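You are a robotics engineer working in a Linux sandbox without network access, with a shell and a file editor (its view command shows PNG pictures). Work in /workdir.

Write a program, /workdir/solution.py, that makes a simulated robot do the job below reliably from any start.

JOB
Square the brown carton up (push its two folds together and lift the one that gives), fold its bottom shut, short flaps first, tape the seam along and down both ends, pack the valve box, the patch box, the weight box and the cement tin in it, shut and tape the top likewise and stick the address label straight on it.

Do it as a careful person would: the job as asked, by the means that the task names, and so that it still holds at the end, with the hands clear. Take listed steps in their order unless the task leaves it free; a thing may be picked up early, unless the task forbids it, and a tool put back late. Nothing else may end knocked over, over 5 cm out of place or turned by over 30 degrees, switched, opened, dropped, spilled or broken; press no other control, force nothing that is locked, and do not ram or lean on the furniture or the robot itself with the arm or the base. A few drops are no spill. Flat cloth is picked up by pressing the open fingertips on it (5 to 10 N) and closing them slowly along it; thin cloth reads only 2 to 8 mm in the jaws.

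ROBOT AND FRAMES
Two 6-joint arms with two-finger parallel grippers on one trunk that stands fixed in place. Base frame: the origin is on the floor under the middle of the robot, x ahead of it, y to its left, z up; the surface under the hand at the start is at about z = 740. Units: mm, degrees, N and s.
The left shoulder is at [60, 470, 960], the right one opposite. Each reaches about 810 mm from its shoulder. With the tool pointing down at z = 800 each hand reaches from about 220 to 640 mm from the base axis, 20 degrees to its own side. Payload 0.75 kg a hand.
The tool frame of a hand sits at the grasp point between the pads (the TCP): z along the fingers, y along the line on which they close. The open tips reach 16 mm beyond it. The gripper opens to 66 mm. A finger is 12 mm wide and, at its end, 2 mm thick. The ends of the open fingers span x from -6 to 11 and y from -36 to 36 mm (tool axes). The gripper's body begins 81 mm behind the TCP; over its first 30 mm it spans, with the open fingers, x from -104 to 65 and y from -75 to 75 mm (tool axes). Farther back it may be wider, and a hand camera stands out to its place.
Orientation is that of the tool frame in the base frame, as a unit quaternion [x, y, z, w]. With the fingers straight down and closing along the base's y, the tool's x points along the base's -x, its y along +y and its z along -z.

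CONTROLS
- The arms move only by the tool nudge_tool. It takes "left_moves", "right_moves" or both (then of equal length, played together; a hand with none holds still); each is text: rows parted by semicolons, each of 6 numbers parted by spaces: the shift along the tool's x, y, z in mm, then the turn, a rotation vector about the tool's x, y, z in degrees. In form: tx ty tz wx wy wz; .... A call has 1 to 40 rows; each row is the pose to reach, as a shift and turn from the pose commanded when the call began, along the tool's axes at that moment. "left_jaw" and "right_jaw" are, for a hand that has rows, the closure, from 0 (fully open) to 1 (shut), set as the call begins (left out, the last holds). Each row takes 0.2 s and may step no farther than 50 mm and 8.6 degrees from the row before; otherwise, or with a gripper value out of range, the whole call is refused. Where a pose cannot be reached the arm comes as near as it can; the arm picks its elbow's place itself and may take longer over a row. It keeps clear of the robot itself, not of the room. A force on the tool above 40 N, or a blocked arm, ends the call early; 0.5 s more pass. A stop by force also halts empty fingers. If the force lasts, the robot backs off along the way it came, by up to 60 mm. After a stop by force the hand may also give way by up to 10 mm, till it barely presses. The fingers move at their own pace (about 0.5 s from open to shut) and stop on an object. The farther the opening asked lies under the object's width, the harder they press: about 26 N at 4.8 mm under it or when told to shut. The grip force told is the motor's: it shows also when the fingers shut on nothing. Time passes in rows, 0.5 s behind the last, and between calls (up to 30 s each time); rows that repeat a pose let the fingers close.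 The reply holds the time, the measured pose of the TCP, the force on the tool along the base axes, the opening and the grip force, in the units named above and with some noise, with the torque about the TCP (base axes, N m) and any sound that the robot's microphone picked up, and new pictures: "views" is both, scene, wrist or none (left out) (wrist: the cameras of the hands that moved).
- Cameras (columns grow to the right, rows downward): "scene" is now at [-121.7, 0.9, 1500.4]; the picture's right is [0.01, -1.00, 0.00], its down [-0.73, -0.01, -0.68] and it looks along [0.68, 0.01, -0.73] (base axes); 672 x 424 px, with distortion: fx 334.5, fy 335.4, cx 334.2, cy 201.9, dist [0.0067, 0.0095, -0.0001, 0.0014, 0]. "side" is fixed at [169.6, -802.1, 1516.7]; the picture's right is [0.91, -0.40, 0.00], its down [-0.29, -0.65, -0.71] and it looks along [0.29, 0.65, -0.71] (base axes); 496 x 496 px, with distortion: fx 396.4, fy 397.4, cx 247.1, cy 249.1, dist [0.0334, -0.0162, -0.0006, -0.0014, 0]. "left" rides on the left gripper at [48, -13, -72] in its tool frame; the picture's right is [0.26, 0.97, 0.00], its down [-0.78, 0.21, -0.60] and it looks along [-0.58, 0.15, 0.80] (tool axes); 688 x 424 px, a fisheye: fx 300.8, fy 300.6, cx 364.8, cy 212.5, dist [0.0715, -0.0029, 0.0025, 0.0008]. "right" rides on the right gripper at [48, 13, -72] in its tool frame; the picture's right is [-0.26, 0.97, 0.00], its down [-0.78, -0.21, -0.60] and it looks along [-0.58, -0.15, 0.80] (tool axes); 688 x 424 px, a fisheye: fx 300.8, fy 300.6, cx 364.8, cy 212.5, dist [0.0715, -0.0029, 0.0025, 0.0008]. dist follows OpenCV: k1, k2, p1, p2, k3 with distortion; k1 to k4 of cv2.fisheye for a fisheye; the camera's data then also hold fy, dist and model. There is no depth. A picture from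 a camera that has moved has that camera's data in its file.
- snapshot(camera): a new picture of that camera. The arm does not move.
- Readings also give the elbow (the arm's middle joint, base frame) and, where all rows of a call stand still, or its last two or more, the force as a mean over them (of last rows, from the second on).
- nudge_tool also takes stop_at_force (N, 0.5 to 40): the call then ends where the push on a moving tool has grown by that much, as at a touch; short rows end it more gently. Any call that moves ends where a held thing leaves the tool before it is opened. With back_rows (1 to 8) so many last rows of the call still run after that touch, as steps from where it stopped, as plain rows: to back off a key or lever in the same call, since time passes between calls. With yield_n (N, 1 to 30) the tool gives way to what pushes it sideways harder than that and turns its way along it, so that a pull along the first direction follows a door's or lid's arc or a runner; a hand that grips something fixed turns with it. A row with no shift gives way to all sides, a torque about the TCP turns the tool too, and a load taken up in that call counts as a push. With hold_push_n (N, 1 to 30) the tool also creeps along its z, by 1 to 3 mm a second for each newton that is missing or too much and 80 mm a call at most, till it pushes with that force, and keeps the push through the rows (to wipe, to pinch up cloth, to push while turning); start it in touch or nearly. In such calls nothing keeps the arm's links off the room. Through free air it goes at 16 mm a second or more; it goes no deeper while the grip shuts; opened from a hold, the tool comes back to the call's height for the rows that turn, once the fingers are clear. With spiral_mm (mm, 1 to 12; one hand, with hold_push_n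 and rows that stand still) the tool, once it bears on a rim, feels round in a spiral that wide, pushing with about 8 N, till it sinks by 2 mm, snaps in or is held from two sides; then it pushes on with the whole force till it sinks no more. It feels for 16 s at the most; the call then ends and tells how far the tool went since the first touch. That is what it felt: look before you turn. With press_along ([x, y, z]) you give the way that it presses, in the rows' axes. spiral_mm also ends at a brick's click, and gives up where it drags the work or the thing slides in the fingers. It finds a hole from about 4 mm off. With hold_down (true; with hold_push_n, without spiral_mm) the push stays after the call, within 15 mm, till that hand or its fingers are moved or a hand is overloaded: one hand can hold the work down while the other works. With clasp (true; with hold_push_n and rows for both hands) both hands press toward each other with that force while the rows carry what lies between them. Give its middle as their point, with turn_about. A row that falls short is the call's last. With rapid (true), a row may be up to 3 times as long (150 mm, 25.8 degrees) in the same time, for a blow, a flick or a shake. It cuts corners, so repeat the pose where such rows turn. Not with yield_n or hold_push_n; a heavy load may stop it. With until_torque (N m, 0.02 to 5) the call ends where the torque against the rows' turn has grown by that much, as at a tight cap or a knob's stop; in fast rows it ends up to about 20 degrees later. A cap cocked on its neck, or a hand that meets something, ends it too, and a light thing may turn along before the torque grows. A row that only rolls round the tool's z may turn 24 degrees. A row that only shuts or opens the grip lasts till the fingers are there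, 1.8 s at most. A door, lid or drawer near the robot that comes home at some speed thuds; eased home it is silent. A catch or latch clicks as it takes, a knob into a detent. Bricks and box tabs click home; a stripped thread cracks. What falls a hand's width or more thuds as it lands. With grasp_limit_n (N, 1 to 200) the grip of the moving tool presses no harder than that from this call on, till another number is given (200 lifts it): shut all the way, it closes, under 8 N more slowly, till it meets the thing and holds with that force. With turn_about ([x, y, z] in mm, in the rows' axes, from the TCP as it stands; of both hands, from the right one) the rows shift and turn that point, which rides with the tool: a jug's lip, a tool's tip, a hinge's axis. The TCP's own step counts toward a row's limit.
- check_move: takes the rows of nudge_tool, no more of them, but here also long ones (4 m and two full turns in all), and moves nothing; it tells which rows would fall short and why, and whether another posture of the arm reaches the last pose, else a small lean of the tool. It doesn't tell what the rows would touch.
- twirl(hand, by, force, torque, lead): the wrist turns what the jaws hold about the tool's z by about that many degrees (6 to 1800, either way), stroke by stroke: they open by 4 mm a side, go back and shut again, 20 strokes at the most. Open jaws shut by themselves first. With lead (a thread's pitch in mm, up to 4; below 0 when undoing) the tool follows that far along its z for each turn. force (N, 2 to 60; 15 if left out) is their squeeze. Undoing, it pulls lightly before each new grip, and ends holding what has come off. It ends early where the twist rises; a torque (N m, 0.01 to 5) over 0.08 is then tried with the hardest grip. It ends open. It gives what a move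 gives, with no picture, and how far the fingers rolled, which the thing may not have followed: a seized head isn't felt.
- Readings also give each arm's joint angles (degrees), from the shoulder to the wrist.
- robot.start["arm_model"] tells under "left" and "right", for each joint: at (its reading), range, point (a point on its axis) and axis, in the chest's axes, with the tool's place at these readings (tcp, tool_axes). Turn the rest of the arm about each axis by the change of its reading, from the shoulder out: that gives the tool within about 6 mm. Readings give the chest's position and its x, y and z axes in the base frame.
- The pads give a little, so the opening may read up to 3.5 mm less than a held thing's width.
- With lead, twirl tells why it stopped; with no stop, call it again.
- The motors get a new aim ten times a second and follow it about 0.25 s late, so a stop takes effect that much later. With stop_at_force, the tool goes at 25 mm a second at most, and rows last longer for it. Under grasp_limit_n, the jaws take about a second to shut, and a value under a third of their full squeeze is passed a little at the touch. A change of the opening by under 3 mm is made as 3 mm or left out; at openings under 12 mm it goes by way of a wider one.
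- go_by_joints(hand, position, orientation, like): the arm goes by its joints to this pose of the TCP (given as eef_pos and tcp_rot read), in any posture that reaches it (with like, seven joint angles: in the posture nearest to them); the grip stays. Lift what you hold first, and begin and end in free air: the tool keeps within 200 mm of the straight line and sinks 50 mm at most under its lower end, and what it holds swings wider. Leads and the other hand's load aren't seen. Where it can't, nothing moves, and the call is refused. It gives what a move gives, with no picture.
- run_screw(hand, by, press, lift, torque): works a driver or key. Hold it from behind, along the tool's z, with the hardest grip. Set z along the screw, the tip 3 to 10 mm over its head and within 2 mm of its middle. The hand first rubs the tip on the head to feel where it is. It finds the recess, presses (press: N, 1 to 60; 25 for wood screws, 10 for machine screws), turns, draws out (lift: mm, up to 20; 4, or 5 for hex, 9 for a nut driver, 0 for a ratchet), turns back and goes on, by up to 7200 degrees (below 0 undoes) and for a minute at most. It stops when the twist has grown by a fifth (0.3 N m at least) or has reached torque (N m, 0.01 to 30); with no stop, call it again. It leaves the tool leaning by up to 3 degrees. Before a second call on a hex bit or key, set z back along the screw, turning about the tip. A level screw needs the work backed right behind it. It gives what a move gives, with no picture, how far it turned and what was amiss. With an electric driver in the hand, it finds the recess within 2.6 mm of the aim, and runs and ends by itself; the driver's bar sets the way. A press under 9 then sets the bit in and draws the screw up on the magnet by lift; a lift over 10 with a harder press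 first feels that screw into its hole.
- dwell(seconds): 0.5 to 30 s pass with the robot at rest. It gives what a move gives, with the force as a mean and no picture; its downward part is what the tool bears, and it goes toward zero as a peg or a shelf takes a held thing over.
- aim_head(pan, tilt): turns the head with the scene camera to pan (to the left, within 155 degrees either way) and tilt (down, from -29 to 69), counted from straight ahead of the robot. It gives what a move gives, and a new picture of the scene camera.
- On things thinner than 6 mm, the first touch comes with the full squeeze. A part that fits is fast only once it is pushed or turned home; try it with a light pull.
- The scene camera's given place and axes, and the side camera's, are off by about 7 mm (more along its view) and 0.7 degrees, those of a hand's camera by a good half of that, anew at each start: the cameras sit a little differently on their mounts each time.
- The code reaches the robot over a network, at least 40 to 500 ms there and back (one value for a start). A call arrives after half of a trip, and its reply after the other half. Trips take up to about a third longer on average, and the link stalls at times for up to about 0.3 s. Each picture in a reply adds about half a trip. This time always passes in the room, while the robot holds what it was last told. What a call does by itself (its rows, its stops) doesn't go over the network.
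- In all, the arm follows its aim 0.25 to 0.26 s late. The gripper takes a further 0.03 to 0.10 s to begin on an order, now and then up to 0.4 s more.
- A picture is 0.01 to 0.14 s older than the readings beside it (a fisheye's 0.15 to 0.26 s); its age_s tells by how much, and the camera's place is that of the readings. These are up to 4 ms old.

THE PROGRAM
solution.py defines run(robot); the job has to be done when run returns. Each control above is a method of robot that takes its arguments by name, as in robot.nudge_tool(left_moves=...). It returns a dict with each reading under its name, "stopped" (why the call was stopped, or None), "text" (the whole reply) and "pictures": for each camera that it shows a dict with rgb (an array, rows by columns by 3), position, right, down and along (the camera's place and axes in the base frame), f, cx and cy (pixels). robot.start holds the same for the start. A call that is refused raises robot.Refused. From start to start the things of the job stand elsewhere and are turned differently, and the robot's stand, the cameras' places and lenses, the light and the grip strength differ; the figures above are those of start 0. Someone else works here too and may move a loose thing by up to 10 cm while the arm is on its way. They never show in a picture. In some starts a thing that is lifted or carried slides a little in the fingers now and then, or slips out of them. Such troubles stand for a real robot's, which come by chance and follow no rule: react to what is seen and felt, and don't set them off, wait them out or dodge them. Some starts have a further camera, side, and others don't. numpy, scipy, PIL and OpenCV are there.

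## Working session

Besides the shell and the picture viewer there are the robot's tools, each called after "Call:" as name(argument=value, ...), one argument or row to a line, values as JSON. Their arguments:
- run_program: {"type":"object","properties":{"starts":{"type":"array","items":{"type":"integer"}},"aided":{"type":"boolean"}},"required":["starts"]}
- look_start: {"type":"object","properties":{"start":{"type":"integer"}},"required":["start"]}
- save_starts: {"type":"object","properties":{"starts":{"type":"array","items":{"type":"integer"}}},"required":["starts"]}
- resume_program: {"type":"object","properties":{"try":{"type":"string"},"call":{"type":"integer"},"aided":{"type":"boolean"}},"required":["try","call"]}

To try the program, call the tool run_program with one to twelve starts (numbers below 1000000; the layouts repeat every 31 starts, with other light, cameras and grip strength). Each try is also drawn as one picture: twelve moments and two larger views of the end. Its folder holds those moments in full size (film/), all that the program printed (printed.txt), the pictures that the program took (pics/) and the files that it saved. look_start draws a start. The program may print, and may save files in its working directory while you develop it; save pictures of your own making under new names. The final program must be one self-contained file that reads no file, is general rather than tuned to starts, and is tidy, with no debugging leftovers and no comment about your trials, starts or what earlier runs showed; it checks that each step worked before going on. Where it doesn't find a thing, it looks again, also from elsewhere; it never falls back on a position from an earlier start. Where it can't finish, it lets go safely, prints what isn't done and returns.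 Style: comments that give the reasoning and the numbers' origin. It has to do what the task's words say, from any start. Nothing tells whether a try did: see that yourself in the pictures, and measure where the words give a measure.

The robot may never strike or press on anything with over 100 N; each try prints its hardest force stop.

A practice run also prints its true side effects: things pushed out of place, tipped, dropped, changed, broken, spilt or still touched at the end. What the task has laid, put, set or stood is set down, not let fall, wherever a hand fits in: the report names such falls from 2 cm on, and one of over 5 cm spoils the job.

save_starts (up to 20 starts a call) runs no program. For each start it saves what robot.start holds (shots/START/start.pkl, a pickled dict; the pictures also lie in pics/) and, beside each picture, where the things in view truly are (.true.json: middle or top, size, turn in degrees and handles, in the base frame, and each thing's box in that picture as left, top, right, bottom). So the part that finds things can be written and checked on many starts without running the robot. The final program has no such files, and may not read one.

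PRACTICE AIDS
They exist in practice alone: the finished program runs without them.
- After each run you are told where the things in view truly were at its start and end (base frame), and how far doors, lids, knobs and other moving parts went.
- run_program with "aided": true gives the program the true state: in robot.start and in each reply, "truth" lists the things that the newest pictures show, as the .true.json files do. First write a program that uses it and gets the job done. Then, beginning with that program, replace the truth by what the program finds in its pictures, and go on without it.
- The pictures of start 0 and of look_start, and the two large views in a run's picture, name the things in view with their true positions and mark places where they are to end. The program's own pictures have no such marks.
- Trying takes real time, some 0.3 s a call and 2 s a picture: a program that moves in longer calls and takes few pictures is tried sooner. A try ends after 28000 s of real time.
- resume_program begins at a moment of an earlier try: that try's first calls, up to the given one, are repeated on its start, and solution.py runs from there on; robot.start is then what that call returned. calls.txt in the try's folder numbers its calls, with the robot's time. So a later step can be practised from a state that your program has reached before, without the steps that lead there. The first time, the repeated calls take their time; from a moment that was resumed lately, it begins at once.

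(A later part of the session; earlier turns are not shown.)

```bash
cd /workdir && cat src/e_room.py src/f_moves.py
```

```text
# ---------------------------------------------------------------- what is where, and keeping clear of it

# The hand as balls (x, y, z, radius in the tool's frame), from the sizes given and from pictures of it.
# A finger thickens from 2 mm at its end to 42 mm; its balls are (x, how far outside the pad, z, radius).
FINGER = [(x, out, z, r) for out, z, r in ((0, 13, 3), (3.5, 2, 4.5), (6.5, -12, 7)) for x in (-3, 8)] + [(2, 10, -32, 12), (0, 14, -58, 18)]
BODY = [(50, 0, -98, 16), (-45, 0, -112, 22), (-83, 0, -113, 22), (0, 0, -135, 38), (0, 0, -190, 40)]
# The gun with its roll, in its own frame.
GUN_BALLS = np.array([(0, 0, 0, 27), (-40, 22, 0, 30), (-105, 59, 0, 58), (-150, 10, 0, 30), (-230, 33, 0, 22), (-280, 33, 0, 22)], float)


def placed(t, balls):
    return np.column_stack([at(t, balls[:, :3]), balls[:, 3]])


def hand_balls(hand, poses, opening=OPEN):
    own = [(x, s * (opening / 2 + out), z, r) for s in (1, -1) for x, out, z, r in FINGER] + BODY + [(50, 13 * MIRROR[hand], -76, 16)]
    # The fingers' carriages stand out beyond their rail as they open.
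    own += [(x, s * max(41, 27 + opening / 2), -96, 16) for x in (-10, 10) for s in (-1, -0.5, 0, 0.5, 1)]
    return np.vstack([placed(t, np.array(own, float)) for t in poses])


def arm_balls(arm, q):
    elbow, wrist, tool = links(arm.hand, q)
    forearm = [(*(elbow + s * (wrist - elbow)), 42) for s in np.linspace(0, 0.85, 6)] + [(*wrist_motor(arm.hand, q), 32)]
    return np.vstack([forearm, hand_balls(arm.hand, [tool], arm.jaw)] + ([] if arm.load is None else [placed(tool, arm.load)]))


def points_as_balls(points, radius=0.0):
    return np.column_stack([points, np.full(len(points), radius)])


class Solid:
    """An upright box in a frame, from corner low to corner high, with its upright edges rounded by round_by."""

    def __init__(self, frame, low, high, round_by=0.0):
        self.into = inv(frame @ pose(np.add(low, high) / 2))
        self.half = np.subtract(high, low) / 2 - (round_by, round_by, 0)
        self.round_by = round_by

    def clearance(self, balls):
        d = np.abs(at(self.into, balls[:, :3])) - self.half
        flat = np.hypot(*np.maximum(d[:, :2], 0).T) + np.minimum(d[:, :2].max(1), 0) - self.round_by
        away = np.hypot(np.maximum(flat, 0), np.maximum(d[:, 2], 0)) + np.minimum(np.maximum(flat, d[:, 2]), 0)
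        return float(np.min(away - balls[:, 3], initial=999))


def good_solid(name, frame):
    a, b, h = GOODS[name]
    return Solid(frame, (-a / 2, -b / 2, 0), (a / 2, b / 2, h), a / 2 if name == TIN else 0)


def gun_solids(frame):
    return [Solid(frame, (-159, 5, -29), (-51, 113, 29), 54), Solid(frame, (-295, 20, -29), (-160, 46, 18)),
            Solid(frame, (-180, -12, -29), (12, 32, 26))]


def feeder_solids(label):
    return [Solid(label, (-34, -60, -75), (86, 60, 2)), Solid(label, (-58, -39, -3), (0, 39, 2))]


class Room:
    """solids holds a list of Solid under each name."""

    def __init__(self):
        self.front = self.left = None
        self.solids = {"stand": [Solid(np.eye(4), (-400, -900, 0), (STAND_EDGE, 900, STAND_TOP))]}

    def clearance(self, balls, skip=(), only=None):
        names = [name for name in only or self.solids if name in self.solids and name not in skip]
        return min((solid.clearance(balls) for name in names for solid in self.solids[name]), default=999.0)

    def map_bench(self, view, known):
        """Finds the bench's front and left edges, and whatever else stands on it. known: point clouds to leave out."""
        xs, ys = np.arange(190, 670, 5.0), np.arange(-950, 750, 5.0)
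        pixels = view.pixel(grid(xs, ys, [TABLE])).reshape(len(xs), len(ys), 2)
        wood = colour_mask(view, "wood").astype(np.uint8)
        for points in known:
            cv2.fillConvexPoly(wood, cv2.convexHull(view.pixel(points).round().astype(np.int32)), 1)
        bare = (view.read(pixels, wood) > 0) & view.holds(pixels)
        bare = cv2.morphologyEx(bare.astype(np.uint8), cv2.MORPH_OPEN, disc(5)) > 0
        # The top's front face is wood too, and seems to add a little.
        self.front = np.median(xs[bare[:, np.abs(ys + 200) < 300].argmax(0)]) + 5
        self.left = np.median(ys[::-1][bare[xs > self.front + 20, ::-1].argmax(1)])
        # The picture board and the stock cartons stand at the bench's back; nothing of the job lies as far.
        self.solids["back"] = [Solid(np.eye(4), (self.front + 422, -1200, 0), (1200, 900, 1150))]
        taken = ~bare & (xs > self.front + 20)[:, None] & (ys < self.left - 15) & (ys > self.left - 1280)
        taken = cv2.morphologyEx(cv2.morphologyEx(taken.astype(np.uint8), cv2.MORPH_OPEN, disc(5)), cv2.MORPH_CLOSE, disc(9))
        self.solids["spares"] = []
        for contour in cv2.findContours(taken, cv2.RETR_EXTERNAL, cv2.CHAIN_APPROX_NONE)[0]:
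            if cv2.contourArea(contour) > 80:
                points = np.column_stack([xs[contour[:, 0, 1]], ys[contour[:, 0, 0]], np.full(len(contour), TABLE)])
                middle, radius = cv2.minEnclosingCircle(np.float32(points[:, :2]))
                # A patch includes the bench that the thing hides; a spare roll of tape is taken at its real size.
                x, miss = fit_outline(view, view.pixel(points), lambda x: ring(*x, 54, (TABLE, TABLE + 48)), [middle], 99)
                if miss < 9:
                    middle, radius = x, 57
                self.solids["spares"].append(Solid(level(*middle, 0), (-radius, -radius, 0), (radius, radius, 50), radius))


def raised(q):
    return q - vec(0, 20, 0, 0, 0, 0)


def drawn_in(q):
    """The wrist 1300 mm up and near the shoulder: there the hand clears the open carton however it is turned."""
    return np.r_[q[0], -15, 95, q[3:]]


def aside(q, bend):
    return np.r_[10, -15, 95, q[3], bend, q[5]]


class Mover(Bot):
    """The robot in its room: it finds ways that touch nothing."""

    def __init__(self, robot):
        super().__init__(robot)
        self.room = Room()

    def room_for(self, hand, q, skip=()):
        """How near the arm comes to anything, the bench and the other arm included."""
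        balls = arm_balls(self.arm[hand], q)
        other = self.arm[R if hand == L else L]
        others = arm_balls(other, other.q)
        apart = np.linalg.norm(balls[:, None, :3] - others[:, :3], axis=2) - balls[:, 3:] - others[:, 3]
        return min(self.room.clearance(balls, skip), apart.min(), np.min(balls[:, 2] - balls[:, 3]) - TABLE)

    def go(self, hand, goal, skip=()):
        """To the joint angles goal, by the first of several ways that leaves room."""
        arm = self.arm[hand]
        start = arm.aimed_joints()
        out, back = [raised(start), drawn_in(start)], [drawn_in(goal), raised(goal)]
        if start[4] * goal[4] > 0:
            detours = [[], out[:1], back[1:], out[:1] + back[1:], out + back, out + [aside(start, start[4]), aside(goal, goal[4])] + back]
        else:
            # With the wrist nearly straight, the hand stays almost in place while the wrist turns over.
            over = [aside(start, math.copysign(25, start[4])), aside(goal, math.copysign(25, goal[4]))]
            detours = [out[:1] + over + back[1:], out + over + back]
        wanted = min(25, min(self.room_for(hand, q, skip) for q in (start, goal)) - 3)
        tried = []
        for detour in detours:
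            route = [start] + [q for q in detour if slack_of_joints(hand, q) > 0] + [goal]
            room = min(self.room_for(hand, a + (b - a) * s, skip) for a, b in zip(route, route[1:])
                       for s in np.linspace(0, 1, 2 + int(np.abs(b - a).max() // 4)))
            tried.append((room, route))
            if room >= wanted:
                break
        room, route = max(tried, key=lambda t: t[0])
        if room < min(wanted, 5):
            raise Trouble(f"no free way for the {hand} arm")
        poses = []
        for a, b in zip(route, route[1:]):
            if a[4] * b[4] > 0:
                poses += joint_line(hand, a, b)
            else:
                self.send({hand: poses})
                self.jump(hand, b)
                poses = []
        self.send({hand: poses})

    def travel(self, hand, path, bend=None, skip=()):
        """To the first of the poses, in a posture that carries through all of them."""
        now = self.arm[hand].q
        options = [(slack, q) for slack, q in ways(hand, path, bend) if slack > -2]
        if not options:
            raise Trouble(f"the {hand} arm can't reach {path[0][:3, 3].round()}")
        self.go(hand, max(options, key=lambda o: min(o[0], 10) - 0.01 * np.abs(o[1] - now).sum())[1], skip)

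    def clear_off(self, *hands):
        """High up and out of the head camera's view of the bench."""
        for hand in hands:
            q = self.arm[hand].aimed_joints()
            self.go(hand, aside(q, math.copysign(45, q[4])))


# ---------------------------------------------------------------- the hands' poses for each step
# flat is the frame on the bench under the flat carton's left fold; top is that of the opened carton (see tube).

def flat_balls(flat):
    return points_as_balls(dots(flat_model((*flat[:2, 3], yaw_of(flat)))[0][:4], [12, 18, 12, 18])[0] - 4 * Z, 6)


def carton_balls(top, depth, above):
    """The carton's walls, from depth under the frame to above over it."""
    rim = [(x, y) for x in np.linspace(-84, 84, 7) for y in np.linspace(-119, 119, 9) if abs(x) == 84 or abs(y) == 119]
    return placed(top, np.array([(x, y, z, 6) for x, y in rim for z in np.linspace(6 - depth, above - 6, 8)]))


def on_flat(point, height):
    """The right hand's shut fingertips on the flat carton; steep, so that the pads are on the card."""
    return tips((*point[:2], TABLE + 13 + height), lean(12, Y), Y)


def dragged(flat, point, shift):
    """The flat carton's frames as a fingertip drags it: it swings in behind the finger like a trailer.

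    Its friction acts as if spread 135 mm round a point 185 mm from the left fold (from drags at nine points)."""
    frames, count = [flat], math.ceil(norm(shift) / 15)
    for k in range(count):
        lever = point + shift * k / count - at(frames[-1], (0, -185, 0))
        turn = math.degrees(np.cross(lever, shift / count)[2] / (135 ** 2 + lever @ lever))
        frames.append(pose(point + shift * (k + 1) / count, rot(Z, turn)) @ pose(-point - shift * k / count) @ frames[-1])
    return frames


def at_left_fold(flat, out, height, slant=22):
    return flat @ tips((0, out, height), lean(slant, -Y), -Y)


def at_right_fold(flat, out, height):
    return flat @ tips((0, -FLAT_LONG - out, height), lean(25, Y), Y)


def raising(flat, angle):
    """The right fingers carry the raised fold round its wall's lower hinge.

    Only a push toward the other fold opens the carton without tipping it, so the fingers come upright and take the
    fold on their sides. They aim some way into it, as the arm gives 1 mm for each newton."""
    along = lean(np.interp(angle, (15, 40, 60), (25, 0, -8)), Y)
    fold = vec(0, -241 - 170 * cos(angle) + np.interp(angle, (15, 40, 90), (19, 9, 3)), 5 + 170 * sin(angle))
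    return flat @ tips(fold + np.interp(angle, (40, 80), (2, 14)) * along, along, Y)


def shearing(base, angle, out=0, back=False):
    """One hand's tips low on one wall, the other's high on the other: the pair bends the lying carton over.
    base is the frame under the middle of the wall that it lies on."""
    left, right = (150, 85) if back else (90, 155)
    return {L: base @ tips((0, 120 + out - left * cos(angle), 2 + left * sin(angle)), lean(72, -Y), -Y),
            R: base @ tips((0, -120 - out - right * cos(angle), 2 + right * sin(angle)), lean(65 if back else 10, Y), Y)}


def lying_spot(flat):
    """The carton is let slide to the right as it is bent over, so that the left hand needs no more room."""
    return flat @ pose(-170 * Y)


def squaring_paths(flat):
    bent = [shearing(flat @ pose(-120 * Y), 90), shearing(lying_spot(flat), 135), shearing(lying_spot(flat), 85, 30)]
    return {L: [at_left_fold(flat, 10, 70), at_left_fold(flat, 10, 6), at_left_fold(flat, 2, 9, 50)] + [b[L] for b in bent],
            R: [at_right_fold(flat, 14, 70), at_right_fold(flat, 14, 7)] + [raising(flat, a) for a in (20, 40, 60, 90)] + [b[R] for b in bent]}


def on_long_flap(side, angle, radius, along, off=0.0):
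    return vec(side * (HALF_SHORT - radius * sin(angle) + off * cos(angle)), along, radius * cos(angle) + off * sin(angle))


def pushing_short(top, hand, angle, off=3.5):
    """Both open fingertips on the outside of the short flap at that hand's end, 60 mm from its hinge."""
    side = -MIRROR[hand]
    point = (0, side * (HALF_LONG - 60 * sin(angle) + off * cos(angle)), 60 * cos(angle) + off * sin(angle) - SHORT_DROP)
    return top @ tips(point, lean(35, -side * Y), side * Y)


def wedging(top, height):
    """The right hand's open fingers between the short flaps' edges. The lean lifts its mount over the far long flap."""
    return top @ tips((5, 0, height), lean(10, X), X)


def pinching(top, angle, depth=22):
    """The left hand takes the far long flap by its left edge, so that a roll of the wrist folds it."""
    return top @ tips(on_long_flap(1, angle, 66, 120 - depth), -Y, vec(-sin(angle), 0, cos(angle)))


def straddling(top, angle, along, off=-1.0):
    """The right hand's open fingers lie across the seam: one tip folds the near long flap, the other ends on the far one."""
    return top @ tips(on_long_flap(-1, angle, HALF_SHORT - OPEN / 2, along, off) + OPEN / 2 * X, lean(10, Y), -Y)


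def holding_seam(top, height):
    """The left hand's open fingers, one on each long flap; it leans far over to leave the gun room."""
    return top @ tips((0, 20, height), lean(50, -Y), -Z)


def holding_aside(top, height):
    """The left hand's shut fingers on the far long flap, near its hinge and clear of the gun's way."""
    return top @ tips((66, 68, height), lean(60, vec(-1, -1.2, 0)), Z)


def on_handle(slant, twist=0, along=-192, height=-5):
    """The right hand on the gun's handle, in the gun's frame. A pinch can't keep the gun from tipping; so the hand
    slants toward the nose, and the handle's tail comes to rest against the palm."""
    return pose((along, 33, height), rot(Z, twist) @ axes(lean(slant, X), -Y))


def rolling(top, along, height, pitch, across=0.0):
    """The gun's frame with its roller over the seam. At pitch 0 its nose points to the carton's -y, at 90 down.
    At the carton's ends the handle swings a little toward the robot, or the arm would not reach."""
    return top @ pose((across, along, height), rot(Z, 8 * cos(pitch)) @ axes(-X, x=-Y * cos(pitch) - Z * sin(pitch)))


def gun_path(gun):
    """Look, approach, grip and lift. The jaws may come a little askew, to keep the wrist's roll off its end."""
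    def path(twist):
        tool = gun @ on_handle(12, twist)
        return [shifted(tool, gun[:3, :3] @ (60, 10, 150)), backed(tool, 60), tool, shifted(tool, 170 * Z)]
    return max(map(path, (0, 4, -4, 8, -8, 12, -12)), key=lambda poses: min(8, ease(R, poses, 1)))


def laying_down(gun, hold):
    """The gun hangs nose down, so its nose comes on the bench first, and the hand then sinks round that point."""
    tool, nose = gun_path(gun)[2], vec(8, 0, -27)
    flat = tool @ inv(on_handle(12))
    return [pose(at(flat @ pose(nose, rot(Y, s * (hold[0] - 12))), (hold[2], 33, hold[3]) - nose), tool[:3, :3])
            for s in np.linspace(1, 0, 7)]


def clasping(axis, roll, tilt, out):
    """Both hands against the end walls. The right's two tips turn the carton round the left's one, as in a lathe;
    the left joins in for the last 45 degrees. Fingertips that slant by more than some 12 degrees are slippery.
    The right hand tips over its two as it rolls, so that it comes a little from above both before and after."""
    return {L: axis @ tips((HALF_LONG + 3 + out) * Y, lean(90 - tilt, -Y), rot(Y, min(roll, 45) - 45) @ X),
            R: axis @ pose(r=rot(Y, roll)) @ tips(-(HALF_LONG + 3 + out) * Y, lean(90 - 8 * cos(roll), Y), Z)}


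def standing_path(lying, standing):
    """The right hand takes the upper long flap's edge and tips the carton up over its far lower edge, then turns it.
    At first it points a little down, to stay over the robot's own stand."""
    yaw, path = math.degrees(math.atan2(-lying[0, 1], lying[1, 1])), []
    for share in np.linspace(0, 1, 21):
        angle, way = 90 * min(1, share / 0.75), max(0, share - 0.4) / 0.6
        turn = rot(Z, yaw + way * (yaw_of(standing) - yaw)) @ rot(Y, angle - 90)
        place = (1 - way) * at(lying, -51 * Z) + way * standing[:3, 3] + 51 * turn[:, 2]
        top = pose((*place[:2], TABLE + (HALF_SHORT + 2) * cos(angle) + ON_FLAPS * sin(angle)), turn)
        path.append(top @ tips((HALF_SHORT, 0, FLAP - 24), lean(max(0, 10 - angle), -X), Y))
    return [backed(path[0], 55)] + path


def grasps(name):
    """(slant, tool pose in the good's frame): across its width, the pads' middle over its middle, the mount up."""
    height = max(GOODS[name][2] - 24, 11)
    for yaw in range(0, 360, 30 if name == TIN else 180):
        way = vec(cos(yaw), sin(yaw), 0)
        for slant in (12, 24, 0, 36):
            yield slant, tips(height * Z + 11 * sin(slant) * way, lean(slant, way), way)


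# Each good's place on the carton's floor (across, along) and the hand's slant there. They stand side by side, as
# the short flaps dip into the carton when they are folded. The slants keep the hand's body between the flaps.
SLOTS = {VALVE: (33, -56, 24), PATCH: (33, 36, 12), WEIGHT: (-33, 36, 12), TIN: (-33, -56, 24)}


def packing_path(top, name, grasp):
    """Over the flaps, and with the good's lowest edge on the carton's floor, which is two cards thick."""
    across, along, slant = SLOTS[name]
    turn = top[:3, :3] @ rot(Y, -math.copysign(17, across)) @ axes(lean(slant, -Y), x=Y)
    corners = at(inv(grasp), corners_of(name)) @ turn.T
    tool = pose((*(at(top, (across, along, 0)) - corners.mean(0))[:2], TABLE + 7 - corners[:, 2].min()), turn)
    return [shifted(tool, 210 * Z), tool]


def good_balls(name):
    a, b, h = GOODS[name]
    if name == TIN:
        return points_as_balls(ring(0, 0, 15, (10, h - 10), 8), 10)
    return points_as_balls(grid(np.linspace(8 - a / 2, a / 2 - 8, 5), np.linspace(8 - b / 2, b / 2 - 8, 3), (8, h - 8)), 9)
```

```bash
cd /workdir && cat src/g_job.py
```

```text
# ---------------------------------------------------------------- the job

FIXED = ("stand", "back", "spares", "feeder", "gun")


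def tries(count, attempt, recover):
    """Repeats a step that has run into trouble."""
    for left in range(count, 0, -1):
        try:
            return attempt()
        except Trouble as trouble:
            print("again:", trouble)  # dev
            if left == 1:
                raise
            recover()


def on_bench(point):
    return 200 < point[0] < 670 and -420 < point[1] < 700


class Job:
    def __init__(self, robot):
        self.bot = Mover(robot)
        self.goods, self.packed = {}, []
        self.gun = self.hold = self.label = self.flat = self.top = None
        self.squaring_spot = self.taping_spot = self.packing_spot = self.sweep = None

    @property
    def room(self):
        return self.bot.room

    def steps(self):
        return [("look round", self.look_round), ("make room", self.make_room), ("slide", self.slide_flat),
                ("square", self.square_up), ("stand", self.stand_up), ("short", self.fold_short), ("long", self.fold_long),
                ("gun", self.take_gun), ("tape", self.lay_tape), ("back", self.put_gun_back), ("over", self.turn_over)]

    # ------------------------------------------------------------ looking

    def note_good(self, name, frame):
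        self.goods[name] = frame
        self.room.solids[name] = [good_solid(name, frame)]
        t = Spy.T.get(name)  # dev
        log(name, frame[:2, 3], round(yaw_of(frame)), t and ("err", frame[:2, 3] - t["centre"][:2], round(wrap(yaw_of(frame) - t["yaw"], 180)), t["tilt"]))  # dev

    def note_gun(self, frame):
        self.gun = frame
        self.room.solids["gun"] = gun_solids(frame)

    def see_flat(self, view, guess, reach, turn):
        x, support = locate(view, flat_model, [guess], reach, turn, (8, 8, 3))
        log("flat", x, "%.2f" % support, carton_words())  # dev
        if support < 0.4:
            raise Trouble("the flat carton isn't seen")
        self.flat = level(*x)
        self.room.solids["carton"] = [Solid(self.flat, (-FLAT_HALF, -FLAT_LONG, 0), (FLAT_HALF, 0, 14))]

    def look_round(self):
        bot = self.bot
        bot.survey()
        log(bot.errors)  # dev
        bot.clear_off(L, R)
        view = bot.see()
        self.see_flat(view, (450, -20, 0), (140, 180), 36)
        for name in GOODS:
            found = find_good(view, name, on_bench)
            if not found:
                raise Trouble(f"the {name} isn't seen")
            self.note_good(name, found[0][1])
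        gun = find_gun(view)
        self.label = find_label(view, FEEDER_TOP, LABEL_WHITE, 0, lambda p: p[0] > 400 and on_bench(p))
        if gun is None or self.label is None:
            raise Trouble("the tape gun or the label isn't seen")
        self.note_gun(gun)
        self.room.solids["feeder"] = feeder_solids(self.label)
        self.room.map_bench(view, [at(frame, corners_of(name)) for name, frame in self.goods.items()]
                            + [at(self.label, block((-58, 90), (-62, 62), (-75, 0))),
                               at(gun, np.vstack([ring(-105, 59, 56, (-29, 29)), HANDLE, block((-180, 12), (-12, 32), (-29, 26))]))])

    # ------------------------------------------------------------ planning

    def margin(self, paths, names=FIXED):
        """How well the hands can follow their poses: mm of room, or twice the degrees of joint slack if that is less."""
        return min(min(self.room.clearance(hand_balls(hand, chain(path, 40, 20)), only=names), 2 * ease(hand, path))
                   for hand, path in paths.items())

    def squaring_margin(self, flat, names=FIXED):
        margin = self.room.clearance(flat_balls(flat), only=names)
        margin = margin if margin < 0 else min(margin, self.margin(squaring_paths(flat), names))
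        lying = lying_frame((*lying_spot(flat)[:2, 3], yaw_of(flat), 0))
        return margin if margin < 0 else min(margin, self.margin({R: standing_path(lying, self.taping_spot)}, names))

    def next_drag(self, flat, names=FIXED):
        """(point, shift, frames) of the drag that brings the flat carton nearest to its spot and touches least."""
        goal, options = flat_balls(self.squaring_spot)[:, :3], []
        for spot in grid((0, -90, 90), (-40, -110, -185, -240, -330), [0]):
            point = at(flat, spot)
            way = at(self.squaring_spot, spot) - point
            for aside_by in (0, 20, -20) if point[0] > self.room.front + 20 else ():
                shift = way * min(1, 70 / (norm(way) + 1)) + aside_by * Y
                frames = dragged(flat, point, shift)
                balls = [flat_balls(frame) for frame in frames[1:]]
                if norm(shift) > 8:
                    squeeze = max(0, 10 - self.room.clearance(np.vstack(balls), only=names))
                    options.append((np.linalg.norm(balls[-1][:, :3] - goal, axis=1).mean() + 2 * squeeze, point, shift, frames))
        for _, point, shift, frames in sorted(options, key=lambda o: o[0]):
            if self.margin({R: [on_flat(point, 60), on_flat(point, 0), on_flat(point + shift, 0)]}) > 6:
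                return point, shift, frames
        raise Trouble("the flat carton is out of reach")

    def plan(self):
        """Chooses where the carton is squared up, and notes all the room that the work will take."""
        front = self.room.front
        self.taping_spot = level(max(378, front + 95), -182, 40, TABLE + ON_FLAPS)
        self.packing_spot = level(max(340, front + 80), -70, 20, TABLE + ON_BOTTOM)
        spots = grid(np.arange(max(365, front + 70), 450, 15), np.arange(-96, 110, 12), (0, 10, -10))
        best = 0
        for spot in sorted(spots, key=lambda s: norm((s - (385, -60, 5)) * (1, 0.6, 3))):
            margin = self.squaring_margin(level(*spot))
            if margin > best:
                best, self.squaring_spot = margin, level(*spot)
            if best > 14:
                break
        if best < 4:
            raise Trouble("no room to square the carton up")
        frames = [self.flat]
        for _ in range(6):
            if gap(frames[-1], self.squaring_spot)[0] > 10 or gap(frames[-1], self.squaring_spot)[1] > 3:
                frames += self.next_drag(frames[-1])[2]
        balls = [flat_balls(frame) for frame in frames]
        balls += [hand_balls(hand, chain(path, 20, 10)) for hand, path in squaring_paths(self.squaring_spot).items()]
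        balls += [carton_balls(blend(self.taping_spot, shifted(self.packing_spot, 84 * Z), s), ON_FLAPS, 0) for s in (0, 0.5, 1)]
        balls = np.vstack(balls)
        self.sweep = balls[balls[:, 2] - balls[:, 3] < TABLE + 70]
        log("plan", self.squaring_spot[:2, 3], round(yaw_of(self.squaring_spot)), "margin %.0f" % best, "front", front, self.room.left, np.array(gap(frames[-1], self.squaring_spot)), "touch %.0f" % self.room.clearance(np.vstack([flat_balls(f) for f in frames]), only=FIXED), len(frames))  # dev

    # ------------------------------------------------------------ the goods

    def in_the_way(self, name):
        return good_solid(name, self.goods[name]).clearance(self.sweep) < 12

    def holds(self, name, frame):
        """The grasps that there are room and reach for, if the good stands at frame: (room, slant, grasp, wrist's bend)."""
        found = []
        for slant, grasp in grasps(name):
            tool = frame @ grasp
            room = self.room.clearance(hand_balls(L, [backed(tool, d) for d in (0, 20, 50, 100)]), skip=(name, "carton"))
            if room > 0:
                found += [(min(room, 10) + min(slack, 15) / 3, slant, grasp, np.sign(q[4]))
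                          for slack, q in ways(L, [backed(tool, 100), tool, shifted(tool, 80 * Z)]) if slack > 2]
        return sorted(found, key=lambda f: -f[0])

    def parking(self, name):
        """A grasp and the nearest place out of the way where the good can be taken again, or None."""
        here, room = self.goods[name], self.room
        holds = self.holds(name, here)
        yaws = (yaw_of(here),) if name == TIN else (-40, 0, 45, 90, 140, 180, -135, -90)
        spots = grid(np.arange(room.front + 35, 620, 15), np.arange(60, room.left - 30, 15), yaws)
        others = [other for other in self.goods if other != name]
        for spot in sorted(spots, key=lambda s: norm(s[:2] - here[:2, 3]) + 0.3 * abs(wrap(s[2] - yaw_of(here)))) if holds else ():
            there = level(*spot)
            balls = placed(there, good_balls(name))
            if (balls[:, 0].min() < room.front + 12 or balls[:, 1].max() > room.left - 15 or room.clearance(balls, only=FIXED) < 14
                    or room.clearance(balls, only=others) < 28 or good_solid(name, there).clearance(self.sweep) < 22):
                continue
            again = [hold for hold in self.holds(name, there) if hold[0] > 9]
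            if {12, 24} <= {hold[1] for hold in again}:
                for _, _, grasp, bend in holds:
                    if any(np.allclose(grasp, hold[2]) and bend == hold[3] for hold in again):
                        return grasp, bend, there
        return None

    def take(self, name, choose):
        """Grasps a good. choose() gives (grasp, wrist's bend, where it is to go) for the good's present place.

        The hand's camera looks last, as the good may have been moved while the arm was on its way."""
        bot, arm = self.bot, self.bot.arm[L]
        for _ in range(4):
            choice = choose()
            if choice is None:
                raise Trouble(f"no way to take the {name}")
            grasp, bend, goal = choice
            before = self.goods[name]
            tool = before @ grasp
            bot.travel(L, [backed(tool, 100), tool, shifted(tool, 80 * Z)], bend)
            bot.grip({L: OPEN}, 2)
            found = find_good(bot.see(L), name, lambda p: norm(p[:2] - before[:2, 3]) < 130)
            if not found or found[0][0] > 4:
                self.find_again(name)
                continue
            turn = 0 if name == TIN else wrap(yaw_of(found[0][1]) - yaw_of(before), 180)
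            self.note_good(name, level(*found[0][1][:2, 3], yaw_of(before) + turn))
            if norm(self.goods[name][:3, 3] - before[:3, 3]) < 15 and abs(turn) < 12:
                break
        else:
            raise Trouble(f"the {name} isn't seen clearly")
        tool = self.goods[name] @ grasp
        bot.move({L: backed(tool, 40)})
        bot.settle(L)
        bot.move({L: tool}, mm=12)
        bot.settle(L)
        rep("at good", [L])  # dev
        bot.grip({L: 0}, 7, grasp_limit_n=15)
        rep("gripped", [L])  # dev
        if not -6 < arm.width - GOODS[name][1] < 4:
            raise Trouble(f"the {name} isn't in the jaws")
        arm.load = placed(inv(grasp), good_balls(name))
        del self.room.solids[name]
        return grasp, bend, goal

    def find_again(self, name):
        self.bot.clear_off(L)
        found = find_good(self.bot.see(), name, on_bench)
        if not found:
            raise Trouble(f"the {name} isn't seen")
        self.note_good(name, found[0][1])

    def park(self, name):
        bot, arm = self.bot, self.bot.arm[L]
        grasp, bend, there = self.take(name, lambda: self.parking(name))
        tool = there @ grasp
        bot.shift({L: 80 * Z}, mm=16)
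        bot.travel(L, [shifted(tool, 80 * Z), tool], bend)
        bot.move({L: shifted(tool, 15 * Z)}, mm=16)
        bot.settle(L)
        bot.move({L: shifted(tool, -3 * Z)}, mm=6)
        rep("put", [L])  # dev
        bot.grip({L: OPEN})
        arm.load = None
        bot.move({L: backed(tool, 100)}, mm=20)
        self.note_good(name, there)

    def make_room(self):
        self.plan()
        for _ in range(8):
            waiting = sorted(filter(self.in_the_way, self.goods), key=lambda name: -self.goods[name][1, 3])
            if not waiting:
                return
            # A good that is hemmed in is freed by moving its nearest neighbour.
            near = sorted(self.goods, key=lambda name: norm(self.goods[name][:3, 3] - self.goods[waiting[0]][:3, 3]))
            name = next((name for name in waiting + near if self.parking(name)), None)
            if name is None:
                break
            self.park(name)
        raise Trouble("the goods can't be moved out of the way")

    # ------------------------------------------------------------ squaring up

    def slide_flat(self):
        """Presses on the flat carton and drags it to the chosen spot: the pads hold it better than the bench does."""
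        bot, around = self.bot, FIXED + tuple(GOODS)
        bot.clear_off(L)
        for drags in range(12):
            bot.clear_off(R)
            self.see_flat(bot.see(), (*self.flat[:2, 3], yaw_of(self.flat)), (110, 110), 24)
            far, turn = gap(self.flat, self.squaring_spot)
            log("margin", self.squaring_margin(self.flat, around), far, turn)  # dev
            if far < 25 + 5 * drags and turn < 6 + drags and self.squaring_margin(self.flat, around) > 8 - drags:
                return
            point, shift, frames = self.next_drag(self.flat, around)
            # 7 mm of give in the arm presses with about 15 N, and then the hand trails by 5 mm.
            path = [on_flat(point, 60), on_flat(point, -7), on_flat(point + shift + 4 * unit(shift), -7)]
            bot.travel(R, path)
            bot.move({R: path[1:]}, mm=12, jaws={R: 0}, rest=1)
            bot.shift({R: 70 * Z}, mm=20)
            self.flat = frames[-1]
        raise Trouble("the flat carton won't slide")

    def pry_open(self):
        """Pushes the folds together and carries the right one up, till the walls stand. Returns the flat carton's frame."""
        bot, left, right = self.bot, self.bot.arm[L], self.bot.arm[R]
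        paths = squaring_paths(self.flat)
        for hand in (L, R):
            bot.travel(hand, paths[hand])
        bot.move({hand: shifted(paths[hand][1], 18 * Z) for hand in (L, R)}, jaws={L: OPEN, R: OPEN})
        bot.settle(L, R)
        # Both hands feel for the bench. The left stays pressed on it, as a stop. The right fold is 4 mm above it.
        bot.move({hand: shifted(paths[hand][1], -10 * Z) for hand in (L, R)}, mm=5)
        rep("touch")  # dev
        height = right.pose[2, 3] + 4
        bot.move({R: pose((*right.aim[:2, 3], height), right.aim[:3, :3])})
        bot.settle(R)
        # With less than about 24 N the carton tips up without opening.
        push = self.flat[:3, 1]
        for _ in range(16):
            bot.shift({R: 5 * push + np.clip(height - right.pose[2, 3], -2, 2) * Z}, mm=3)
            lag = (right.aim - right.pose)[:3, 3] @ push
            if lag > 19 or right.force @ push < -28:
                break
        else:
            raise Trouble("the flat carton gives no hold")
        log("push", "lag %.1f" % lag, "z %.1f" % (right.pose[2, 3] - height), right.force, left.force)  # dev
        bot.shift({R: 45 * Z + 3 * push}, mm=5)
        kt("lifted"); rep("", [R])  # dev
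        flat = self.flat @ pose((0, at(inv(self.flat) @ left.pose, TIP * Z)[1], 0))
        bot.move({R: [raising(flat, angle) for angle in (22, 30, 40, 48)]}, mm=6, deg=3)
        kt("48"); rep("", [R])  # dev
        # The left hand leans back, out of the rising wall's way.
        bot.move({L: at_left_fold(flat, -3, 2, 50), R: raising(flat, 56)}, mm=5, deg=3)
        bot.send({R: [raising(flat, angle) for angle in range(58, 87, 2)]})
        kt("86"); rep("", [R])  # dev
        bot.move({L: [shifted(left.aim, 40 * Z), shearing(flat @ pose(-120 * Y), 90)[L]]}, mm=10, deg=3)
        return flat

    def bend(self, base, start, end):
        """Bends the walls from the angle start to end, and holds them while the creases set."""
        bot, home, back = self.bot, lying_spot(self.flat), end < 90
        path = [shearing(blend(base, home, s), start + s * (end - start), 0, back) for s in np.linspace(0, 1, 20)]
        bot.move({hand: [step[hand] for step in path] for hand in (L, R)}, mm=10)
        kt("bent %d" % end); rep()  # dev
        bot.call("dwell", seconds=15)
        path = [shearing(home, angle, out, back) for angle, out in ((end, 0), ((end + 90) / 2, 3), (90, 10), (90, 40))]
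        bot.move({hand: [step[hand] for step in path] + [shifted(path[-1][hand], 50 * Z)] for hand in (L, R)}, mm=10)

    def see_lying(self, skews):
        """Returns the frame under the lying carton, and by how much its walls lean."""
        self.bot.clear_off(L, R)
        home = lying_spot(self.flat)
        guesses = [(*at(home, (0, HALF_SHORT * sin(skew), 0))[:2], yaw_of(home), skew) for skew in skews]
        x, support = locate(self.bot.see(), lying_model, guesses, (36, 60), 9, (8, 8, 3, 8))
        log("lying", x, "%.2f" % support, carton_words())  # dev
        if support < 0.4:
            raise Trouble("the opened carton isn't seen")
        self.top = lying_frame(x)
        wide = 125 + abs(HALF_SHORT * sin(x[3]))
        self.room.solids["carton"] = [Solid(level(*x[:3]), (-140, -wide, 0), (140, wide, 180))]
        return level(*x[:3]) @ pose(-HALF_SHORT * sin(x[3]) * Y), x[3]

    def square_up(self):
        """The creases keep about 0.7 of a bend that is held, more or less by the card; so bend, look and bend again."""
        bot, end = self.bot, 126
        self.flat = self.pry_open()
        self.room.solids["carton"] = [Solid(lying_spot(self.flat), (-150, -150, 0), (150, 150, 180))]
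        self.bend(self.flat @ pose(-120 * Y), 90, end)
        for _ in range(5):
            base, skew = self.see_lying((-30, -15, 0, 15))
            if abs(skew) < 4:
                return
            end = min(150, end - 0.8 * skew) if skew < 0 else 55
            path = [shearing(base, 90 + skew, out, skew > 0) for out in (40, 0)]
            for hand in (L, R):
                bot.travel(hand, [shifted(path[0][hand], 50 * Z), path[0][hand], shearing(lying_spot(self.flat), end, 0, skew > 0)[hand]])
            bot.move({hand: [step[hand] for step in path] for hand in (L, R)}, mm=15)
            self.bend(base, 90 + skew, end)
        raise Trouble("the carton won't stay square")

    def stand_up(self):
        bot = self.bot
        path = standing_path(self.top, self.taping_spot)
        bot.grip({R: 44}, 1)
        bot.travel(R, path)
        bot.settle(R)
        bot.move({R: path[1]}, mm=15)
        bot.grip({R: 0})
        rep("pinched", [R])  # dev
        bot.move({R: path[2:]}, mm=12, deg=4, rest=2)
        kt("up"); rep("", [R])  # dev
        bot.grip({R: 30})
        bot.move({R: backed(path[-1], 60)}, mm=15)
        self.note_standing(self.taping_spot, FLAP)
        bot.clear_off(R)
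        self.see_standing((0, 0, 0, 0), (40, 40), 12)

    def note_standing(self, top, above):
        self.top = top
        self.room.solids["carton"] = [Solid(top, (-95, -130, TABLE - top[2, 3]), (95, 130, above))]

    def see_standing(self, flaps, reach=(18, 18), turn=6):
        """Finds the standing carton again. Returns the angles of its upper flaps."""
        guess = (*self.top[:2, 3], yaw_of(self.top), 0, *flaps)
        x, support = locate(self.bot.see(), standing_model(self.top[2, 3] - TABLE), [guess], reach, turn, (8, 8, 3, 3, 8, 8, 8, 8))
        log("standing", x, "%.2f" % support, carton_words())  # dev
        if support < 0.35:
            raise Trouble("the carton isn't seen standing")
        self.note_standing(level(*x[:3], self.top[2, 3]), FLAP * cos(np.abs(x[4:]).min()))
        return x[4:]

    # ------------------------------------------------------------ folding

    def fold_short(self):
        """Both short flaps at once, so that the pushes cancel; far past level and held there, as they spring back."""
        bot = self.bot
        arcs = {hand: [pushing_short(self.top, hand, angle) for angle in range(0, 121, 10)] for hand in (L, R)}
        for hand in (L, R):
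            bot.travel(hand, [pushing_short(self.top, hand, 0, 40)] + arcs[hand])
        bot.grip({L: OPEN, R: OPEN}, 1)
        bot.settle(L, R)
        bot.move(arcs, mm=8)
        kt("short"); rep()  # dev
        bot.call("dwell", seconds=10)
        bot.move({hand: [pushing_short(self.top, hand, angle, off) for angle, off in ((100, 4), (80, 6), (50, 15), (20, 50))]
                  for hand in (L, R)}, mm=15)
        bot.clear_off(L, R)
        flaps = self.see_standing((65, 65, 0, 0))
        if flaps[:2].min() < 45:
            raise Trouble("the short flaps don't stay folded")

    def fold_long(self):
        """The short flaps have to be level, or the long ones jam on them: the right fingers wedge them down."""
        bot, top, left, right = self.bot, self.top, self.bot.arm[L], self.bot.arm[R]
        bot.travel(R, [wedging(top, 120), wedging(top, -33), straddling(top, 0, 60), straddling(top, 90, 60), straddling(top, 90, -45)])
        bot.travel(L, [pinching(top, 0, -45)] + [pinching(top, angle) for angle in (0, 40, 80)])
        bot.move({R: wedging(top, 45)}, jaws={R: OPEN})
        bot.settle(L, R)
        bot.move({R: wedging(top, -16)}, mm=6)
        # A little give in the jaws keeps the flaps' edges from snapping past level.
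        bot.grip({R: right.width - 2.5}, 2)
        bot.move({R: wedging(top, -33)}, mm=4)
        kt("wedged"); rep("", [R])  # dev
        bot.move({L: pinching(top, 0)}, mm=15)
        bot.grip({L: 0}, grasp_limit_n=200)
        rep("pinch", [L])  # dev
        bot.move({L: [pinching(top, angle) for angle in range(5, 56, 5)]})
        kt("55"); rep()  # dev
        bot.grip({R: 10})
        bot.move({R: wedging(top, 110)}, mm=15)
        bot.move({L: [pinching(top, angle) for angle in range(60, 81, 5)]})
        kt("80"); rep("", [L])  # dev
        # The near flap is pushed close to the left hand, which keeps the carton from sliding and turning.
        beside = straddling(top, 0, 60, 28)
        bot.move({R: [shifted(beside, 56 * Z), beside]}, mm=20, deg=8, jaws={R: OPEN})
        bot.move({R: [straddling(top, angle, 60) for angle in range(0, 81, 10)]}, mm=6)
        kt("near"); rep()  # dev
        bot.call("dwell", seconds=5)
        bot.move({R: [straddling(top, 60, 60, 3), straddling(top, 40, 60, 14), straddling(top, 30, 60, 24), straddling(top, 30, -45, 24)]}, mm=15)
        kt("over"); rep("", [R])  # dev
        bot.move({R: [straddling(top, angle, -45) for angle in (40, 50, 60, 68)]}, mm=6)
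        bot.move({L: pinching(top, 66)}, deg=4)
        bot.grip({L: 22})
        kt("hand over"); rep()  # dev
        bot.move({L: [pinching(top, 66, -18), shifted(pinching(top, 66, -30), 50 * Z)]}, mm=12)
        bot.move({R: [straddling(top, 80, -45), straddling(top, 90, -45), straddling(top, 90, -45, -10)]}, mm=5, rest=2)
        kt("shut"); rep("", [R])  # dev
        self.note_standing(top, 2)
        bot.grip({L: OPEN}, 1)
        bot.travel(L, [holding_seam(top, 50), holding_seam(top, -35)])
        bot.settle(L)
        bot.move({L: holding_seam(top, -30)}, mm=8, rest=2)
        kt("held"); rep()  # dev
        bot.shift({R: 70 * Z}, mm=12)
        kt("alone"); rep("", [L])  # dev
        bot.see(L)  # dev
```

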